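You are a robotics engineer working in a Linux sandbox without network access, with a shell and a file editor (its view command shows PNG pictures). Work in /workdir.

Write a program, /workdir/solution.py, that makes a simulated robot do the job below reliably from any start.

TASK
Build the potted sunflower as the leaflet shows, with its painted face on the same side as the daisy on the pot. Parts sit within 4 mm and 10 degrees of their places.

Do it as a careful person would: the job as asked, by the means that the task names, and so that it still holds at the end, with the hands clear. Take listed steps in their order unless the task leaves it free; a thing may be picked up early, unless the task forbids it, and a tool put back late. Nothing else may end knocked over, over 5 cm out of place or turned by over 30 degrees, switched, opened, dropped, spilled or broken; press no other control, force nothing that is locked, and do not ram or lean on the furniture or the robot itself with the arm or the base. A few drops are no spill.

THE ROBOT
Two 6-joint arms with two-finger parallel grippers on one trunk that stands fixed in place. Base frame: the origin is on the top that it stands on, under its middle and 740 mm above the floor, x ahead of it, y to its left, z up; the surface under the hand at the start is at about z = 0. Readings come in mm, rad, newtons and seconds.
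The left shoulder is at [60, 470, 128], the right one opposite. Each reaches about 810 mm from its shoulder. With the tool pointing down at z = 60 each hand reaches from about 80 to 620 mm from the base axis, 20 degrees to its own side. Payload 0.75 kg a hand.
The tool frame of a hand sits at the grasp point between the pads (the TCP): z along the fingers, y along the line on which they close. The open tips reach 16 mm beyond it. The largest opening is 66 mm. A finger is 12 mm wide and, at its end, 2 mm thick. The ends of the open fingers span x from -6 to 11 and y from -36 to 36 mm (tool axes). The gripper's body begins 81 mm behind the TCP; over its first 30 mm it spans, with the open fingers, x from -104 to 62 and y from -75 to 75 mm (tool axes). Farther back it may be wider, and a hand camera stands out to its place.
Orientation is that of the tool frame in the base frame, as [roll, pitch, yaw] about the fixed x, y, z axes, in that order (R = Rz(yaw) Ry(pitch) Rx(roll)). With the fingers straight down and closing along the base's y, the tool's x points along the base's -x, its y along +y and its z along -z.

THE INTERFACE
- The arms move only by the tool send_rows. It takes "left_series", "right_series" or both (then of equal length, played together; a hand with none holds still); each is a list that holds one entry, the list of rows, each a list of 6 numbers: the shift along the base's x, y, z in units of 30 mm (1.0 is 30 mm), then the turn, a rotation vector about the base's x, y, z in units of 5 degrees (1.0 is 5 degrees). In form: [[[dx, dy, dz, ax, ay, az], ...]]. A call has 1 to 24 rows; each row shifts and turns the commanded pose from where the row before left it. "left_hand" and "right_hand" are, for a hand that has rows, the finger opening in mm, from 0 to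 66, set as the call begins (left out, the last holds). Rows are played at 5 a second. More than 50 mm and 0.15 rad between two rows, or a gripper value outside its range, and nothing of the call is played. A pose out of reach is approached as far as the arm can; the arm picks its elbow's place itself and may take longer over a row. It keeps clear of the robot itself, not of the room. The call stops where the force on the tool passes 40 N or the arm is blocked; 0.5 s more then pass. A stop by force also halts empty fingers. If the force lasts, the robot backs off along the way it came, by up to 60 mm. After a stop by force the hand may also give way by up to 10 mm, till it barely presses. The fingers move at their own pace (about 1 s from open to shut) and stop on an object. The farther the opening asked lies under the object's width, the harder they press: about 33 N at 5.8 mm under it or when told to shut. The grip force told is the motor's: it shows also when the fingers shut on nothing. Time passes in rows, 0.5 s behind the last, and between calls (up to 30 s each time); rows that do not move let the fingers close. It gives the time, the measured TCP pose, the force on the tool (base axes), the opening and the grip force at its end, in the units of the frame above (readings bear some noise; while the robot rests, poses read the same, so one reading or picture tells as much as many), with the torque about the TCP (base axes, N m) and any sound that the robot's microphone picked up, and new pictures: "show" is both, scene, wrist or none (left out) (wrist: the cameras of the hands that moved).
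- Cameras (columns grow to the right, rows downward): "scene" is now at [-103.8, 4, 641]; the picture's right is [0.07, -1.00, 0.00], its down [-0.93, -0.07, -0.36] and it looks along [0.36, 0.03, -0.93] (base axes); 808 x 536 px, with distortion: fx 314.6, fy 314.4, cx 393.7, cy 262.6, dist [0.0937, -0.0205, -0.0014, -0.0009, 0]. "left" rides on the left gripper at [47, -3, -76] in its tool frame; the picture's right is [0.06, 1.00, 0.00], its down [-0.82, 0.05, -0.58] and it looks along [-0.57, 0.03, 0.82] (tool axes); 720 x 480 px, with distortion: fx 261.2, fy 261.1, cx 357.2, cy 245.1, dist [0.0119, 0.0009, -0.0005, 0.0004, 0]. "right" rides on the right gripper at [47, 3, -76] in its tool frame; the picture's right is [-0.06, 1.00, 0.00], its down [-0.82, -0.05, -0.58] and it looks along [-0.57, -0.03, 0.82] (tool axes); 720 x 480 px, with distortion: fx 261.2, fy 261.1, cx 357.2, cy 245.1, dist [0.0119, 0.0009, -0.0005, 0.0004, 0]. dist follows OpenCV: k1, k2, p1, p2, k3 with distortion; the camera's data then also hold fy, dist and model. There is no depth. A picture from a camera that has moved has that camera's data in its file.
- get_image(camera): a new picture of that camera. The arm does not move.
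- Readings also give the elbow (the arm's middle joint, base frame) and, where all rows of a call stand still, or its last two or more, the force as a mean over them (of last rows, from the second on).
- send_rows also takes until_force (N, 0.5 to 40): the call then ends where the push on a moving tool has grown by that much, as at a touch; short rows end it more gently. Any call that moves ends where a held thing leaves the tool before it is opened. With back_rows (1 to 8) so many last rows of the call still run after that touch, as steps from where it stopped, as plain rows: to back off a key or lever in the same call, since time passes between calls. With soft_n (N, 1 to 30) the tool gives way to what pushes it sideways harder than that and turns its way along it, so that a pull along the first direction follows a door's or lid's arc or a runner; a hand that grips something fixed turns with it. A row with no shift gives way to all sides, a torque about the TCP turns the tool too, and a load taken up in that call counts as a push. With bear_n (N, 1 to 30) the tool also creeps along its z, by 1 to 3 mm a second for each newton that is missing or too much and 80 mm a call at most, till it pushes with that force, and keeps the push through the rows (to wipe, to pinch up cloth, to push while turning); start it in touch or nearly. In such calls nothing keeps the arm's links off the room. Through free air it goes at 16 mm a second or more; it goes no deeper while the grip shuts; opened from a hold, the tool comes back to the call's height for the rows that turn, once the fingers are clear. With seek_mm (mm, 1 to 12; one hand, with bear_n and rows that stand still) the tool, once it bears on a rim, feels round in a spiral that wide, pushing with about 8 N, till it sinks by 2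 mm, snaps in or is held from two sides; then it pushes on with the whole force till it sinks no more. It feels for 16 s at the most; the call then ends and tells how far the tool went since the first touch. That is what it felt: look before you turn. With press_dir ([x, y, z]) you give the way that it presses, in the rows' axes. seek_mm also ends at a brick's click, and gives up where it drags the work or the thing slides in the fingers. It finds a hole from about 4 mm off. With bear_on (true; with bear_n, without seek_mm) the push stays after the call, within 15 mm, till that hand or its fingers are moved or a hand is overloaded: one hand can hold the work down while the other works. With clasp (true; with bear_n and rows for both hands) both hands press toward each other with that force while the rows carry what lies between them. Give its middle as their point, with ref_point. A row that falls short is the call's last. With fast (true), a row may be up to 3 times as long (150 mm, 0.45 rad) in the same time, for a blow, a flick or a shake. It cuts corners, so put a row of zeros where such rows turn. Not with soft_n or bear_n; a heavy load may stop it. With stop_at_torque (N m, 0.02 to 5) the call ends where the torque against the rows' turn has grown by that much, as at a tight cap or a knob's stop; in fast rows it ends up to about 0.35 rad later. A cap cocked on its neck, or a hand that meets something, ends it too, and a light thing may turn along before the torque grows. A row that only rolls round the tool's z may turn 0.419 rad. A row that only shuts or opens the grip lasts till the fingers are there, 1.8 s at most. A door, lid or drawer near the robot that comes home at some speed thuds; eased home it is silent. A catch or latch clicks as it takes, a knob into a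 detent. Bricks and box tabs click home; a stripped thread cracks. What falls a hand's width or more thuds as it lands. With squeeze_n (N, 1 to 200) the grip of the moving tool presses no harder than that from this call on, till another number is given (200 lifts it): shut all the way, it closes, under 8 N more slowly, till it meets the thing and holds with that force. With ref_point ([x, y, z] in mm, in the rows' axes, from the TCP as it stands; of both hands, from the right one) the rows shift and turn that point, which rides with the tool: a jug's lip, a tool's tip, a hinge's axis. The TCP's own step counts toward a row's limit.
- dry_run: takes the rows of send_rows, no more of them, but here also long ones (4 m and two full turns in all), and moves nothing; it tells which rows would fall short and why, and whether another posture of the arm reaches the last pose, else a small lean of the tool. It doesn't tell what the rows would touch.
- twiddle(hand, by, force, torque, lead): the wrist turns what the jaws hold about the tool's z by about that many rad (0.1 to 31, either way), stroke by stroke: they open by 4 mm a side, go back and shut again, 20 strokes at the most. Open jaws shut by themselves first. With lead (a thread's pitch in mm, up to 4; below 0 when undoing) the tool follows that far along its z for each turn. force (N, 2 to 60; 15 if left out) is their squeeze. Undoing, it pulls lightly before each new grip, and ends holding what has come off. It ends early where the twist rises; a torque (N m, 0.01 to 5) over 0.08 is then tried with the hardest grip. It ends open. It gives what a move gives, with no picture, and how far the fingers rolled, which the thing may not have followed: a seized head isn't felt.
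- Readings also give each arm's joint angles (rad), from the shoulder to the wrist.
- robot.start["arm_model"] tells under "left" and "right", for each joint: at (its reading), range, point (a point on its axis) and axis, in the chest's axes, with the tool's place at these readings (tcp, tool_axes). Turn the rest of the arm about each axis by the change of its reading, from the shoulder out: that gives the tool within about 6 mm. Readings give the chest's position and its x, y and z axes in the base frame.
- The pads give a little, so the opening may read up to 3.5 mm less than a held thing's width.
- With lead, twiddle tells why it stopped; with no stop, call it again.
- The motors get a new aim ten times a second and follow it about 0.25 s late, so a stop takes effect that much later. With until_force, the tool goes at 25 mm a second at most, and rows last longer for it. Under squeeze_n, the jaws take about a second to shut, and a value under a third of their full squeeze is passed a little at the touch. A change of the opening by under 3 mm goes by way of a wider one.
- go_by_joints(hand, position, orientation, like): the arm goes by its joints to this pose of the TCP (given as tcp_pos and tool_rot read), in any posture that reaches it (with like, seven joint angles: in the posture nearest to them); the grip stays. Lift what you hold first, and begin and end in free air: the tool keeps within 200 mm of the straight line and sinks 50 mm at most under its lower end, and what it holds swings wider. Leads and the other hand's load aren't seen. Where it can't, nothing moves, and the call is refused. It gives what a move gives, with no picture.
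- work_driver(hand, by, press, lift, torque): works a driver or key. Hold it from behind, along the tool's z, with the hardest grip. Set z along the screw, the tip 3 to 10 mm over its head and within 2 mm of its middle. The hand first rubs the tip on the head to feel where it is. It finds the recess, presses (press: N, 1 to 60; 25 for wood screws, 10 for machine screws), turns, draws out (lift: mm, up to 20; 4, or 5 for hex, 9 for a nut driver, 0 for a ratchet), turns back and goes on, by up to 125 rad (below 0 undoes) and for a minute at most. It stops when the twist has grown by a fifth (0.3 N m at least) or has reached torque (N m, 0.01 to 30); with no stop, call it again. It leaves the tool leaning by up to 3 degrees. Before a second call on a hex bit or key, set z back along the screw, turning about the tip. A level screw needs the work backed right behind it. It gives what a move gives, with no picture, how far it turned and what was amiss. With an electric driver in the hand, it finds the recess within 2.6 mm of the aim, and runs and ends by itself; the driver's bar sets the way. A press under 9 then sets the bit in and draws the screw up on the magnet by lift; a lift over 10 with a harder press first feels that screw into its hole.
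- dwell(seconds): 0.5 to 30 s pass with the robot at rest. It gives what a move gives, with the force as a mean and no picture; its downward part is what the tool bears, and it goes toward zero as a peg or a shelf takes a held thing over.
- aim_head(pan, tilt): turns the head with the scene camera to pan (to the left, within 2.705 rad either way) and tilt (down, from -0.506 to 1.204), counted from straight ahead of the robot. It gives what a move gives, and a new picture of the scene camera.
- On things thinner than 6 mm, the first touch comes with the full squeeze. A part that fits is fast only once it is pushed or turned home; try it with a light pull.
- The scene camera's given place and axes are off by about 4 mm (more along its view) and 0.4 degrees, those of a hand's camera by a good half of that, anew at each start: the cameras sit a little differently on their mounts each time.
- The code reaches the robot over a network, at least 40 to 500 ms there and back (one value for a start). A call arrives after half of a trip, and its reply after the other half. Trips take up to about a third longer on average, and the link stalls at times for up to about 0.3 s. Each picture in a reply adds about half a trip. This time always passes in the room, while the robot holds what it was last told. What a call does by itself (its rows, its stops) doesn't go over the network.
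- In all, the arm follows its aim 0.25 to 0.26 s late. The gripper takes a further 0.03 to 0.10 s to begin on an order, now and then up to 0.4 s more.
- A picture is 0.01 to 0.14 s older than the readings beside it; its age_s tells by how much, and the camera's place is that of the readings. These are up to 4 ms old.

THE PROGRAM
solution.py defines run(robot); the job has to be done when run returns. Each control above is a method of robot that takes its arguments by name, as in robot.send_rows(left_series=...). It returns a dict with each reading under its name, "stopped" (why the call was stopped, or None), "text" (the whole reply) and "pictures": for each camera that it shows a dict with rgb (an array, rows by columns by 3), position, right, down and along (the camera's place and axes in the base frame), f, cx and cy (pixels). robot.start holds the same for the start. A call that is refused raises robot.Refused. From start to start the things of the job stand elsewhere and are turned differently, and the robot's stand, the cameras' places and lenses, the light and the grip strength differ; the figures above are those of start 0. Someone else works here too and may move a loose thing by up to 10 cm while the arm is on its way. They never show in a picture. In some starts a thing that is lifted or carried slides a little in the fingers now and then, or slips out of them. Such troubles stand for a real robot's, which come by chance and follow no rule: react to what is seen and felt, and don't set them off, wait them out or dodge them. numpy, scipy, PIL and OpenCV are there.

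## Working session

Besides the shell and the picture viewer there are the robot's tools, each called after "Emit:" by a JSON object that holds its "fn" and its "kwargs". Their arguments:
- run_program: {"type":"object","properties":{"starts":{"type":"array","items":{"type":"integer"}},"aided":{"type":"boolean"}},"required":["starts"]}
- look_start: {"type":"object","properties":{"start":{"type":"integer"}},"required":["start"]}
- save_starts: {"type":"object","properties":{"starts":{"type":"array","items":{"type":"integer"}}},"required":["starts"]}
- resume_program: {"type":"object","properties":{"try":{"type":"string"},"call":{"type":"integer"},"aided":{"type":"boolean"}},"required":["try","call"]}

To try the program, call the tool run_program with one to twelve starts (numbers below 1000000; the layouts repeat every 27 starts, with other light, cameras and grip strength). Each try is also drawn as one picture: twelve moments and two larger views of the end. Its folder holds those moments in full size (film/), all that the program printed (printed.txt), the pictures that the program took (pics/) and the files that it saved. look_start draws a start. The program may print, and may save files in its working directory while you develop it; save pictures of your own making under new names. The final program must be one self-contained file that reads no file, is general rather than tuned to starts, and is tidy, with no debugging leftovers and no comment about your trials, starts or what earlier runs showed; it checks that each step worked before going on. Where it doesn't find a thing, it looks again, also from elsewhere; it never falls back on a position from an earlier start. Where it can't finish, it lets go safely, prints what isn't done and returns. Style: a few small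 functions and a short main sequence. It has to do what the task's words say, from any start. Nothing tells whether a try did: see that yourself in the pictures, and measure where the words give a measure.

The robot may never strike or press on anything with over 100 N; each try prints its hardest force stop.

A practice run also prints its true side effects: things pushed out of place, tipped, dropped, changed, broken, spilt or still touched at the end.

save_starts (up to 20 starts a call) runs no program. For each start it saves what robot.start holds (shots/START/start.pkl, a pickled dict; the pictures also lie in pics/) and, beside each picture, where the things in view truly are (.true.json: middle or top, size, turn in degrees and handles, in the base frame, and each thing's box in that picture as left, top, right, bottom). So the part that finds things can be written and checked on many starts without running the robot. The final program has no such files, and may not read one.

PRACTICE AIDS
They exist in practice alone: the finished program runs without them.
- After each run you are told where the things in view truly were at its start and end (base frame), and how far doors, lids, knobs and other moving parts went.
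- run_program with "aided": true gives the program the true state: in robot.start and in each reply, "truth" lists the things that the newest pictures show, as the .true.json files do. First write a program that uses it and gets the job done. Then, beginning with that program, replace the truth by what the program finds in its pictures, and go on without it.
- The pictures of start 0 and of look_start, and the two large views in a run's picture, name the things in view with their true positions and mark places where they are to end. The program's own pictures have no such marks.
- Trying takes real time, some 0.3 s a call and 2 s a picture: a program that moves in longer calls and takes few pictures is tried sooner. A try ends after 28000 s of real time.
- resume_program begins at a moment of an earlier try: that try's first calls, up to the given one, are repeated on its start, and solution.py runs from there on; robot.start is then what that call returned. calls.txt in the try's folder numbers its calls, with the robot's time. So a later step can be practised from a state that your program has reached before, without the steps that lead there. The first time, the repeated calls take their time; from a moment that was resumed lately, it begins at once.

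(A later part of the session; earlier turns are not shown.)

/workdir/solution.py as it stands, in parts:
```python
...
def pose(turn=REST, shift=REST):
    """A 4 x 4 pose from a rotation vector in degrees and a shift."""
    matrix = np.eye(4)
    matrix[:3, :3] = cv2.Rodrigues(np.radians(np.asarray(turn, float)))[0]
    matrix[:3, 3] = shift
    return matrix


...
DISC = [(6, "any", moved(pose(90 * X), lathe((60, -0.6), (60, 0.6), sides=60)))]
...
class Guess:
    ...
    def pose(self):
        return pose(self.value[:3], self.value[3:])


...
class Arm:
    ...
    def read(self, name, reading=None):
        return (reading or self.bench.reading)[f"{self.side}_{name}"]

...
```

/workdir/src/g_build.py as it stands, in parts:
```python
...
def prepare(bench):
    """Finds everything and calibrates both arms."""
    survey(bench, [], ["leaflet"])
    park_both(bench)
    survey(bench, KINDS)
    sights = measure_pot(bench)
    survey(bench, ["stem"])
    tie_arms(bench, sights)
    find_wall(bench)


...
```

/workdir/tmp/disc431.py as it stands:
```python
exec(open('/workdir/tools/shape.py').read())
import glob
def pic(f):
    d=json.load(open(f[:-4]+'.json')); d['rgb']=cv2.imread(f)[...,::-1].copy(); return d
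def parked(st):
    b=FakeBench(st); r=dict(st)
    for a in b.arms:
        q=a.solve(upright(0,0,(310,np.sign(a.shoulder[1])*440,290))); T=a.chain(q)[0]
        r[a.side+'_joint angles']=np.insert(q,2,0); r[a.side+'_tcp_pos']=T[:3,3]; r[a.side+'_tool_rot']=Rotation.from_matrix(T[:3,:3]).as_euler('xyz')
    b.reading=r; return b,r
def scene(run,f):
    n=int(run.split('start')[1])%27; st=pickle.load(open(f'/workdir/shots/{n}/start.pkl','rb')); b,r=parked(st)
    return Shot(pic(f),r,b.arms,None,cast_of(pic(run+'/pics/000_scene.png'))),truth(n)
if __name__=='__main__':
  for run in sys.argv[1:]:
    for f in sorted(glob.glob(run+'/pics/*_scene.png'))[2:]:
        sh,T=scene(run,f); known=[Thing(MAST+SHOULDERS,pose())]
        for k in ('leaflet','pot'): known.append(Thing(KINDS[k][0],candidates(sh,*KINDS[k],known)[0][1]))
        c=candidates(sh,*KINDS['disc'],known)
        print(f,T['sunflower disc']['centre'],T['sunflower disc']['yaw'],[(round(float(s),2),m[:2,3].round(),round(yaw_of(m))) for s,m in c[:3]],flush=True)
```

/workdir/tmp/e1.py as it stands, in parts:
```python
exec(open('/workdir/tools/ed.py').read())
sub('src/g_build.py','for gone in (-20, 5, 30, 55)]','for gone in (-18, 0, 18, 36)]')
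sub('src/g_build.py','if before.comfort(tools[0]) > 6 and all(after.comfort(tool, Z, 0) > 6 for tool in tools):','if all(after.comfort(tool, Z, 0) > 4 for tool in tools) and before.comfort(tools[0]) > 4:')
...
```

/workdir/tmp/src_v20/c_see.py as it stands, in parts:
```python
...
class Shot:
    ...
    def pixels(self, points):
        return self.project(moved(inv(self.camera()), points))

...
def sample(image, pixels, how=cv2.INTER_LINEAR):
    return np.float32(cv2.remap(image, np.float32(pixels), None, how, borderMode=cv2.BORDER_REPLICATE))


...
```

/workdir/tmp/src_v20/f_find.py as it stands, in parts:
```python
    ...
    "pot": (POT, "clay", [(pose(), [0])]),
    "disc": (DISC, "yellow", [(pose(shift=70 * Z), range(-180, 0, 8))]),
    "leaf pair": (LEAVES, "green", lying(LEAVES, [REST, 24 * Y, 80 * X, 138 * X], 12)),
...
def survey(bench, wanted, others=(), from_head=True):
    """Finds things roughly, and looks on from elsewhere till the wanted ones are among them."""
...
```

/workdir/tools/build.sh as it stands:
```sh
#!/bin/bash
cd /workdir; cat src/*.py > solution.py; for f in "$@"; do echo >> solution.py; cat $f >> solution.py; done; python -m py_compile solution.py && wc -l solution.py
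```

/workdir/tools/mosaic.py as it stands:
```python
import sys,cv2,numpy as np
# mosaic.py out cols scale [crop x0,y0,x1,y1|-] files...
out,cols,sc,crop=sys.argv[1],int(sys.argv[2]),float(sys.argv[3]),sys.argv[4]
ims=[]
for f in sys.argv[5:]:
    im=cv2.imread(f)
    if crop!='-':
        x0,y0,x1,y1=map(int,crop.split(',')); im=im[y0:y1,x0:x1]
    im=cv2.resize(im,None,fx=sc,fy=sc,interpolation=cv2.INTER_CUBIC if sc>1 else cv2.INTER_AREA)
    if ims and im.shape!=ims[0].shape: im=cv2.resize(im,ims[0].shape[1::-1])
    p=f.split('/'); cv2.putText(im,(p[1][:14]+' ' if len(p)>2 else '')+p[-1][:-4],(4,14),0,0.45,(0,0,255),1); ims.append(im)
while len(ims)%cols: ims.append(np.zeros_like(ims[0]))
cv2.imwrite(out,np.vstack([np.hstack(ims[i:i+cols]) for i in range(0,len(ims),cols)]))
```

```bash
cd /workdir && python - <<'E'
def sub(f,a,b):
    s=open(f).read(); assert s.count(a)==1,(f,a,s.count(a)); open(f,'w').write(s.replace(a,b))
sub('src/f_find.py','''    "disc": (DISC, "yellow", [(pose(shift=70 * Z), range(-180, 0, 8))]),''','''    "disc": (DISC, "yellow", [(pose(3 * X, 70 * Z), range(-180, 0, 3))]),      # it leans in its holder's slot''')
sub('src/g_build.py','''    survey(bench, ["stem"])''','''    survey(bench, ["stem", "disc"])''')
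E
tools/build.sh && awk 'length>120' solution.py | wc -l && diff tmp/final_v21.py solution.py; cp solution.py tmp/final_v22.py; timeout 300 python tools/fake.py 26; python -c "
for s in (512,499,502,503,489,496,498,505,507,490,510,495): print(s,s%27,end='; ')"
```

```text
1387 solution.py
0
836c836
<     "disc": (DISC, "yellow", [(pose(shift=70 * Z), range(-180, 0, 8))]),
---
>     "disc": (DISC, "yellow", [(pose(3 * X, 70 * Z), range(-180, 0, 3))]),      # it leans in its holder's slot
1335c1335
<     survey(bench, ["stem"])
---
>     survey(bench, ["stem", "disc"])
26 t672 c374 p78 cpu11 | stem r0 10 16/15 | leaf pair r1 25 14/13 | clip r0 15 11/11 | disc l0 0 15/12 | <the sunflower is built>
512 26; 499 13; 502 16; 503 17; 489 3; 496 10; 498 12; 505 19; 507 21; 490 4; 510 24; 495 9; 
```

Emit:
{"fn": "run_program", "kwargs": {"starts": [512,499,502,503,489,496,498,505,507,490,510,495]}}

```text
start 512: the program ran to its end; ended at 856 s after 506 calls; force stops 0; side effects: none; picture: runs/044_start512/film.png
truly, at the start (base frame, mm): daisy pot middle [180.0, 65.0, 36.0], turned -103.0 degrees; square stem middle [198.0, -115.0, 86.0], turned -90.0 degrees; leaf pair middle [25.0, -220.0, 16.0], turned 31.0 degrees; disc clip middle [156.0, -291.0, 21.0], turned 13.0 degrees; sunflower disc middle [123.0, 290.0, 70.0], turned -115.0 degrees; sunflower leaflet middle [383.0, 76.0, 133.0], turned -89.0 degrees; flower parts board middle [148.0, -170.0, 20.0], turned -90.0 degrees; sunflower disc holder middle [125.0, 289.0, 16.0], turned -115.0 degrees
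truly, at the end (base frame, mm): daisy pot middle [180.0, 65.0, 36.0], turned -103.0 degrees; square stem middle [180.0, 65.0, 112.0], turned -13.0 degrees; leaf pair middle [179.0, 66.0, 114.0], turned 77.0 degrees; disc clip middle [180.0, 65.0, 192.0], turned -103.0 degrees; sunflower disc middle [179.0, 65.0, 254.0], turned -103.0 degrees; sunflower disc holder middle [122.0, 291.0, 16.0], turned -117.0 degrees; brush box middle [270.0, -723.0, 10.0], turned 1.0 degrees; sunflower leaflet middle [383.0, 76.0, 133.0], turned -89.0 degrees; flower parts board middle [147.0, -172.0, 20.0], turned -90.0 degrees
the sunflower is built

start 499: the program ran to its end; ended at 724 s after 408 calls; force stops 0; side effects: none; picture: runs/044_start499/film.png
truly, at the start (base frame, mm): daisy pot middle [164.0, 26.0, 36.0], turned -76.0 degrees; square stem middle [194.0, -105.0, 86.0], turned -89.0 degrees; leaf pair middle [189.0, -248.0, 25.0], turned -176.0 degrees; disc clip middle [320.0, -350.0, 21.0], turned -101.0 degrees; sunflower disc middle [154.0, 258.0, 70.0], turned -122.0 degrees; sunflower leaflet middle [380.0, 133.0, 133.0], turned -92.0 degrees; flower parts board middle [144.0, -160.0, 20.0], turned -89.0 degrees; sunflower disc holder middle [156.0, 257.0, 16.0], turned -122.0 degrees
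truly, at the end (base frame, mm): daisy pot middle [164.0, 26.0, 36.0], turned -76.0 degrees; square stem middle [164.0, 27.0, 112.0], turned -166.0 degrees; leaf pair middle [164.0, 27.0, 114.0], turned 104.0 degrees; disc clip middle [165.0, 26.0, 192.0], turned -75.0 degrees; sunflower disc middle [166.0, 25.0, 254.0], turned -75.0 degrees; sunflower disc holder middle [154.0, 260.0, 16.0], turned -121.0 degrees; sunflower leaflet middle [380.0, 133.0, 133.0], turned -92.0 degrees; brush box middle [270.0, -723.0, 10.0], turned 1.0 degrees; flower parts board middle [143.0, -163.0, 20.0], turned -89.0 degrees
the sunflower is built

start 502: the program ran to its end; ended at 788 s after 448 calls; force stops 0; side effects: none; picture: runs/044_start502/film.png
truly, at the start (base frame, mm): daisy pot middle [169.0, 51.0, 36.0], turned -147.0 degrees; square stem middle [209.0, -120.0, 86.0], turned -89.0 degrees; leaf pair middle [24.0, -224.0, 16.0], turned -65.0 degrees; disc clip middle [183.0, -180.0, 30.0], turned 36.0 degrees; sunflower disc middle [164.0, 226.0, 70.0], turned -124.0 degrees; sunflower leaflet middle [384.0, 17.0, 133.0], turned -90.0 degrees; sunflower disc holder middle [166.0, 225.0, 16.0], turned -124.0 degrees; flower parts board middle [159.0, -175.0, 20.0], turned -89.0 degrees
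truly, at the end (base frame, mm): daisy pot middle [169.0, 51.0, 36.0], turned -147.0 degrees; square stem middle [169.0, 51.0, 112.0], turned -56.0 degrees; leaf pair middle [169.0, 51.0, 114.0], turned -147.0 degrees; disc clip middle [169.0, 51.0, 192.0], turned -146.0 degrees; sunflower disc middle [169.0, 53.0, 254.0], turned -146.0 degrees; sunflower disc holder middle [165.0, 227.0, 16.0], turned -124.0 degrees; brush box middle [270.0, -723.0, 10.0], turned 1.0 degrees; flower parts board middle [158.0, -177.0, 20.0], turned -89.0 degrees
the clip does not sit right
the sunflower is built

start 503: the program ran to its end; ended at 896 s after 415 calls; force stops 0; side effects: none; picture: runs/044_start503/film.png
truly, at the start (base frame, mm): daisy pot middle [124.0, -6.0, 36.0], turned -85.0 degrees; square stem middle [130.0, -155.0, 86.0], turned -96.0 degrees; leaf pair middle [158.0, -345.0, 16.0], turned -14.0 degrees; disc clip middle [93.0, -205.0, 30.0], turned 55.0 degrees; sunflower disc middle [111.0, 247.0, 70.0], turned -111.0 degrees; flower parts board middle [75.0, -204.0, 20.0], turned -96.0 degrees; sunflower disc holder middle [114.0, 246.0, 16.0], turned -111.0 degrees; brush box middle [220.0, -773.0, 10.0], turned 1.0 degrees
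truly, at the end (base frame, mm): daisy pot middle [124.0, -6.0, 36.0], turned -85.0 degrees; square stem middle [124.0, -6.0, 112.0], turned 5.0 degrees; leaf pair middle [124.0, -7.0, 114.0], turned -84.0 degrees; disc clip middle [124.0, -6.0, 192.0], turned 96.0 degrees; sunflower disc middle [123.0, -5.0, 254.0], turned -84.0 degrees; sunflower disc holder middle [113.0, 247.0, 16.0], turned -111.0 degrees; flower parts board middle [74.0, -207.0, 20.0], turned -96.0 degrees
the sunflower is built

start 489: the program ran to its end; ended at 689 s after 419 calls; force stops 0; side effects: none; picture: runs/044_start489/film.png
truly, at the start (base frame, mm): daisy pot middle [148.0, 64.0, 36.0], turned -79.0 degrees; square stem middle [191.0, -109.0, 86.0], turned -91.0 degrees; leaf pair middle [284.0, -257.0, 16.0], turned -32.0 degrees; disc clip middle [165.0, -296.0, 21.0], turned -105.0 degrees; sunflower disc middle [122.0, 286.0, 70.0], turned -105.0 degrees; sunflower leaflet middle [362.0, 66.0, 133.0], turned -88.0 degrees; flower parts board middle [140.0, -163.0, 20.0], turned -91.0 degrees; sunflower disc holder middle [124.0, 286.0, 16.0], turned -105.0 degrees
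truly, at the end (base frame, mm): daisy pot middle [148.0, 64.0, 36.0], turned -79.0 degrees; square stem middle [149.0, 64.0, 112.0], turned 10.0 degrees; leaf pair middle [148.0, 63.0, 114.0], turned 100.0 degrees; disc clip middle [149.0, 64.0, 192.0], turned 100.0 degrees; sunflower disc middle [149.0, 63.0, 254.0], turned -80.0 degrees; sunflower disc holder middle [122.0, 287.0, 16.0], turned -105.0 degrees; brush box middle [270.0, -723.0, 10.0], turned 1.0 degrees; flower parts board middle [139.0, -166.0, 20.0], turned -92.0 degrees; sunflower leaflet middle [362.0, 66.0, 133.0], turned -88.0 degrees
the sunflower is built

start 496: the program ran to its end; ended at 709 s after 466 calls; force stops 0; side effects: none; picture: runs/044_start496/film.png
truly, at the start (base frame, mm): daisy pot middle [140.0, 60.0, 36.0], turned 142.0 degrees; square stem middle [198.0, -115.0, 86.0], turned -90.0 degrees; leaf pair middle [234.0, -255.0, 25.0], turned -65.0 degrees; disc clip middle [8.0, -194.0, 21.0], turned -156.0 degrees; sunflower disc middle [164.0, 253.0, 70.0], turned -111.0 degrees; sunflower leaflet middle [368.0, 60.0, 133.0], turned -92.0 degrees; sunflower disc holder middle [166.0, 252.0, 16.0], turned -111.0 degrees; flower parts board middle [148.0, -170.0, 20.0], turned -90.0 degrees
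truly, at the end (base frame, mm): daisy pot middle [140.0, 60.0, 36.0], turned 142.0 degrees; square stem middle [140.0, 60.0, 112.0], turned -38.0 degrees; leaf pair middle [140.0, 60.0, 114.0], turned 139.0 degrees; disc clip middle [140.0, 60.0, 192.0], turned -40.0 degrees; sunflower disc middle [141.0, 59.0, 254.0], turned 140.0 degrees; sunflower disc holder middle [163.0, 255.0, 16.0], turned -111.0 degrees; brush box middle [270.0, -723.0, 10.0], turned 1.0 degrees; flower parts board middle [147.0, -173.0, 20.0], turned -90.0 degrees; sunflower leaflet middle [368.0, 60.0, 133.0], turned -92.0 degrees
the sunflower is built

start 498: the program ran to its end; ended at 732 s after 409 calls; force stops 0; side effects: none; picture: runs/044_start498/film.png
truly, at the start (base frame, mm): daisy pot middle [146.0, 58.0, 36.0], turned 146.0 degrees; square stem middle [198.0, -115.0, 86.0], turned -90.0 degrees; leaf pair middle [236.0, -311.0, 16.0], turned 176.0 degrees; disc clip middle [74.0, -158.0, 30.0], turned 164.0 degrees; sunflower disc middle [170.0, 223.0, 70.0], turned -115.0 degrees; sunflower leaflet middle [390.0, 57.0, 133.0], turned -94.0 degrees; sunflower disc holder middle [172.0, 222.0, 16.0], turned -115.0 degrees; flower parts board middle [148.0, -170.0, 20.0], turned -90.0 degrees
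truly, at the end (base frame, mm): daisy pot middle [146.0, 58.0, 36.0], turned 146.0 degrees; square stem middle [146.0, 58.0, 112.0], turned -124.0 degrees; leaf pair middle [146.0, 58.0, 114.0], turned 146.0 degrees; disc clip middle [146.0, 58.0, 192.0], turned 146.0 degrees; sunflower disc middle [147.0, 58.0, 254.0], turned 146.0 degrees; sunflower disc holder middle [171.0, 224.0, 16.0], turned -115.0 degrees; brush box middle [270.0, -723.0, 10.0], turned 1.0 degrees; flower parts board middle [147.0, -172.0, 20.0], turned -90.0 degrees; sunflower leaflet middle [390.0, 57.0, 133.0], turned -94.0 degrees
the sunflower is built

start 505: the program ran to its end; ended at 872 s after 500 calls; force stops 0; side effects: none; picture: runs/044_start505/film.png
truly, at the start (base frame, mm): daisy pot middle [170.0, 45.0, 36.0], turned -65.0 degrees; square stem middle [203.0, -111.0, 86.0], turned -94.0 degrees; leaf pair middle [98.0, -189.0, 25.0], turned 161.0 degrees; disc clip middle [211.0, -167.0, 30.0], turned 179.0 degrees; sunflower disc middle [121.0, 261.0, 70.0], turned -97.0 degrees; sunflower leaflet middle [385.0, -3.0, 133.0], turned -87.0 degrees; flower parts board middle [149.0, -163.0, 20.0], turned -94.0 degrees; sunflower disc holder middle [123.0, 261.0, 16.0], turned -97.0 degrees
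truly, at the end (base frame, mm): daisy pot middle [170.0, 45.0, 36.0], turned -65.0 degrees; square stem middle [170.0, 45.0, 112.0], turned 25.0 degrees; leaf pair middle [170.0, 45.0, 114.0], turned -65.0 degrees; disc clip middle [170.0, 46.0, 192.0], turned -65.0 degrees; sunflower disc middle [171.0, 45.0, 254.0], turned -65.0 degrees; sunflower disc holder middle [122.0, 262.0, 16.0], turned -97.0 degrees; brush box middle [270.0, -723.0, 10.0], turned 1.0 degrees; flower parts board middle [148.0, -166.0, 20.0], turned -94.0 degrees
the disc does not sit right
the sunflower is built

start 507: the program ran to its end; ended at 794 s after 501 calls; force stops 0; side effects: none; picture: runs/044_start507/film.png
truly, at the start (base frame, mm): daisy pot middle [177.0, -24.0, 36.0], turned 77.0 degrees; square stem middle [198.0, -165.0, 86.0], turned -90.0 degrees; leaf pair middle [80.0, -185.0, 25.0], turned -15.0 degrees; disc clip middle [298.0, -318.0, 21.0], turned 5.0 degrees; sunflower disc middle [185.0, 190.0, 70.0], turned -111.0 degrees; flower parts board middle [148.0, -220.0, 20.0], turned -90.0 degrees; sunflower leaflet middle [367.0, 72.0, 133.0], turned -92.0 degrees; sunflower disc holder middle [188.0, 189.0, 16.0], turned -111.0 degrees
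truly, at the end (base frame, mm): daisy pot middle [125.0, 53.0, 36.0], turned 77.0 degrees; square stem middle [125.0, 54.0, 112.0], turned -13.0 degrees; leaf pair middle [125.0, 54.0, 114.0], turned 77.0 degrees; disc clip middle [124.0, 54.0, 191.0], turned -102.0 degrees; sunflower disc middle [124.0, 56.0, 254.0], turned 78.0 degrees; sunflower disc holder middle [182.0, 193.0, 16.0], turned -110.0 degrees; flower parts board middle [147.0, -224.0, 20.0], turned -91.0 degrees; sunflower leaflet middle [367.0, 72.0, 133.0], turned -92.0 degrees; brush box middle [270.0, -773.0, 10.0], turned 1.0 degrees
the pot is not where it was seen
the left hand finds no place to look from
the sunflower is built

start 490: the program ran to its end; ended at 836 s after 423 calls; force stops 0; side effects: none; picture: runs/044_start490/film.png
truly, at the start (base frame, mm): daisy pot middle [144.0, 3.0, 36.0], turned 0.0 degrees; square stem middle [188.0, -176.0, 86.0], turned -82.0 degrees; leaf pair middle [131.0, -291.0, 25.0], turned 104.0 degrees; disc clip middle [153.0, -101.0, 21.0], turned -166.0 degrees; sunflower disc middle [189.0, 208.0, 70.0], turned -109.0 degrees; sunflower leaflet middle [381.0, -24.0, 133.0], turned -93.0 degrees; sunflower disc holder middle [192.0, 207.0, 16.0], turned -109.0 degrees; flower parts board middle [146.0, -238.0, 20.0], turned -82.0 degrees
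truly, at the end (base frame, mm): daisy pot middle [144.0, 3.0, 36.0], turned 0.0 degrees; square stem middle [145.0, 3.0, 112.0], turned -90.0 degrees; leaf pair middle [145.0, 2.0, 114.0], turned 0.0 degrees; disc clip middle [145.0, 3.0, 192.0], turned -179.0 degrees; sunflower disc middle [146.0, 4.0, 254.0], turned 1.0 degrees; sunflower disc holder middle [193.0, 207.0, 16.0], turned -108.0 degrees; flower parts board middle [145.0, -241.0, 20.0], turned -82.0 degrees; brush box middle [270.0, -773.0, 10.0], turned 1.0 degrees
the sunflower is built

start 510: the program ran to its end; ended at 705 s after 454 calls; force stops 0; side effects: none; picture: runs/044_start510/film.png
truly, at the start (base frame, mm): daisy pot middle [123.0, 62.0, 36.0], turned -90.0 degrees; square stem middle [205.0, -123.0, 86.0], turned -89.0 degrees; leaf pair middle [105.0, -254.0, 25.0], turned 148.0 degrees; disc clip middle [228.0, -212.0, 30.0], turned 159.0 degrees; sunflower disc middle [203.0, 243.0, 70.0], turned -105.0 degrees; sunflower leaflet middle [391.0, 40.0, 133.0], turned -84.0 degrees; sunflower disc holder middle [206.0, 243.0, 16.0], turned -105.0 degrees; flower parts board middle [156.0, -179.0, 20.0], turned -89.0 degrees
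truly, at the end (base frame, mm): daisy pot middle [123.0, 62.0, 36.0], turned -90.0 degrees; square stem middle [122.0, 62.0, 112.0], turned 0.0 degrees; leaf pair middle [123.0, 62.0, 114.0], turned -90.0 degrees; disc clip middle [123.0, 62.0, 192.0], turned 88.0 degrees; sunflower disc middle [122.0, 63.0, 254.0], turned -92.0 degrees; sunflower disc holder middle [204.0, 244.0, 16.0], turned -104.0 degrees; brush box middle [270.0, -723.0, 10.0], turned 1.0 degrees; flower parts board middle [155.0, -182.0, 20.0], turned -89.0 degrees
the sunflower is built

start 495: the program ran to its end; ended at 933 s after 468 calls; force stops 0; side effects: none; picture: runs/044_start495/film.png
truly, at the start (base frame, mm): daisy pot middle [168.0, 57.0, 36.0], turned -101.0 degrees; square stem middle [191.0, -113.0, 86.0], turned -86.0 degrees; leaf pair middle [66.0, -156.0, 25.0], turned -176.0 degrees; disc clip middle [154.0, -252.0, 30.0], turned 25.0 degrees; sunflower disc middle [162.0, 215.0, 70.0], turned -98.0 degrees; sunflower leaflet middle [373.0, 98.0, 133.0], turned -86.0 degrees; flower parts board middle [145.0, -171.0, 20.0], turned -86.0 degrees; sunflower disc holder middle [164.0, 215.0, 16.0], turned -98.0 degrees
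truly, at the end (base frame, mm): daisy pot middle [168.0, 57.0, 36.0], turned -101.0 degrees; square stem middle [168.0, 57.0, 112.0], turned -101.0 degrees; leaf pair middle [168.0, 57.0, 114.0], turned -100.0 degrees; disc clip middle [168.0, 57.0, 192.0], turned 77.0 degrees; sunflower disc middle [167.0, 56.0, 254.0], turned -103.0 degrees; sunflower disc holder middle [158.0, 217.0, 16.0], turned -97.0 degrees; brush box middle [270.0, -723.0, 10.0], turned 1.0 degrees; sunflower leaflet middle [373.0, 98.0, 133.0], turned -86.0 degrees; flower parts board middle [143.0, -173.0, 20.0], turned -86.0 degrees
the sunflower is built
```

```bash
cd /workdir && cat > tmp/holder.py <<'E'
__name__='x'
exec(open('/workdir/tmp/disc431.py').read())
for run in sys.argv[1:]:
    out=[]; ref=None
    for f in sorted(glob.glob(run+'/pics/*_scene.png'))[2:]:
        sh,T=scene(run,f); c=np.array(T['sunflower disc']['centre'])
        g=np.array([[[c[0]+x,c[1]+y,45] for y in range(-70,70)] for x in range(-70,70)],float)
        im=sample(cv2.cvtColor(sh.rgb,cv2.COLOR_RGB2GRAY),sh.pixels(g))
        if ref is None: ref=im
        (dy,dx),q=cv2.phaseCorrelate(ref.copy(),im.copy(),cv2.createHanningWindow((140,140),cv2.CV_32F))
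        r=cv2.matchTemplate(im,ref[15:-15,15:-15],cv2.TM_CCOEFF_NORMED); i=np.unravel_index(r.argmax(),r.shape)
        out.append(f'{f[-13:-10]}:{i[0]-15},{i[1]-15}'+('?' if r.max()<.8 else ''))
    print(run,' '.join(out),flush=True)
E
python tmp/holder.py runs/041_start431 runs/044_start*
```

```text
runs/041_start431 007:0,0 088:-5,0 089:-5,0 090:-5,0 092:-5,0 093:-5,0 176:-5,0 177:-5,0 263:-5,0 264:-5,0 339:-11,0 340:-11,0
runs/044_start489 007:0,0 085:0,0 086:0,0 087:0,0 089:0,0 090:0,0 171:0,0 172:0,0 274:0,0 275:0,0 351:0,0 352:0,0
runs/044_start490 007:0,0 089:0,0 090:0,0 091:0,0 093:0,0 094:0,0 193:0,0 194:0,0 297:0,0 298:0,0 382:0,0 383:0,0
runs/044_start495 007:0,0 094:0,0 095:0,0 096:0,0 098:0,0 099:0,0 187:0,0 188:0,0 280:0,0 281:0,0 361:0,0 362:0,0
runs/044_start496 007:0,0 086:0,0 087:0,0 088:0,0 090:0,0 091:0,0 196:0,0 197:0,0 301:0,0 302:0,0 393:0,0 394:0,0
runs/044_start498 007:0,0 087:0,0 088:0,0 089:0,0 091:0,0 092:0,0 182:0,0 183:0,0 272:0,0 273:0,0 357:0,0 358:0,0
runs/044_start499 007:0,0 090:0,0 091:0,0 092:0,0 094:0,0 095:0,0 195:0,0 196:0,0 287:0,0 288:0,0 365:0,0 366:0,0
runs/044_start502 007:0,0 089:0,0 090:0,0 091:0,0 093:0,0 094:0,0 184:0,0 185:0,0 289:0,0 290:0,0 382:0,0 383:0,0 398:0,0 399:0,0
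runs/044_start503 007:0,0 096:0,0 097:0,0 098:0,0 100:0,0 101:0,0 185:0,0 186:0,0 283:0,0 284:0,0 361:0,0 362:0,0
runs/044_start505 007:0,0 088:0,0 089:0,0 090:0,0 092:0,0 093:0,0 196:0,0 197:0,0 289:0,0 290:0,0 371:0,0 372:0,0 465:1,3? 466:1,3?
runs/044_start507 007:0,0 026:0,0? 030:0,0 108:0,0 109:0,0 110:0,0 112:0,0 113:0,0 167:0,0 168:0,0 227:0,0 228:0,0 329:0,0 330:0,0 418:0,0 419:0,0
runs/044_start510 007:0,0 083:0,0 084:0,0 085:0,0 087:0,0 088:0,0 185:0,0 186:0,0 291:0,0 292:0,0 386:0,0 387:0,0
runs/044_start512 007:0,0 086:0,0 087:0,0 120:0,0 122:0,0 123:0,0 220:0,0 221:0,0 320:0,0 321:0,0 424:-3,1 425:-3,1
```

```bash
cd /workdir && R=runs/044_start512; python tmp/disc431.py $R; ls $R/pics/*.png | sed 's/.*\///; s/.png//' | tr '\n' ' '; python tools/mosaic.py tmp/m.png 4 0.55 - $(ls $R/pics/*.png | awk -F/ '{n=substr($4,1,3)+0} (n>=87&&n<=120)||(n>345&&n<=424)')
```

```text
runs/044_start512/pics/007_scene.png [123.0, 290.0, 70.0] -115.0 [(0.46, array([120., 332.]), -102)]
runs/044_start512/pics/086_scene.png [123.0, 290.0, 70.0] -115.0 []
runs/044_start512/pics/087_scene.png [123.0, 290.0, 70.0] -115.0 []
runs/044_start512/pics/120_scene.png [123.0, 290.0, 70.0] -115.0 []
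runs/044_start512/pics/122_scene.png [123.0, 290.0, 70.0] -115.0 []
runs/044_start512/pics/123_scene.png [123.0, 290.0, 70.0] -115.0 [(0.52, array([126., 297.]), -114)]
runs/044_start512/pics/220_scene.png [123.0, 290.0, 70.0] -115.0 []
runs/044_start512/pics/221_scene.png [123.0, 290.0, 70.0] -115.0 [(0.47, array([121., 334.]), -102)]
runs/044_start512/pics/320_scene.png [123.0, 290.0, 70.0] -115.0 []
runs/044_start512/pics/321_scene.png [123.0, 290.0, 70.0] -115.0 []
runs/044_start512/pics/424_scene.png [123.0, 290.0, 70.0] -115.0 []
runs/044_start512/pics/425_scene.png [123.0, 290.0, 70.0] -115.0 []
000_left 000_right 000_scene 001_scene 007_scene 008_left 013_left 017_left 021_left 025_left 029_left 033_left 037_left 041_left 045_right 049_right 053_right 058_right 063_right 067_right 072_right 077_right 081_right 086_scene 087_scene 090_right 096_left 102_right 109_right 117_left 120_scene 121_left 122_scene 123_scene 126_right 130_right 133_right 140_right 169_left 174_left 175_right 182_left 182_right 214_left 214_right 220_scene 221_scene 224_right 228_right 232_right 239_right 262_left 266_left 267_right 276_left 276_right 313_left 313_right 320_scene 321_scene 324_right 328_right 332_right 338_right 361_left 365_left 366_right 374_left 374_right 395_left 395_right 419_left 419_right 424_scene 425_scene 428_right 433_left 438_right 444_right 449_left 455_left 460_left 464_left 471_left 494_right 499_right 500_left 508_left 508_right 534_left 534_right 545_left 548_left 551_left 
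```

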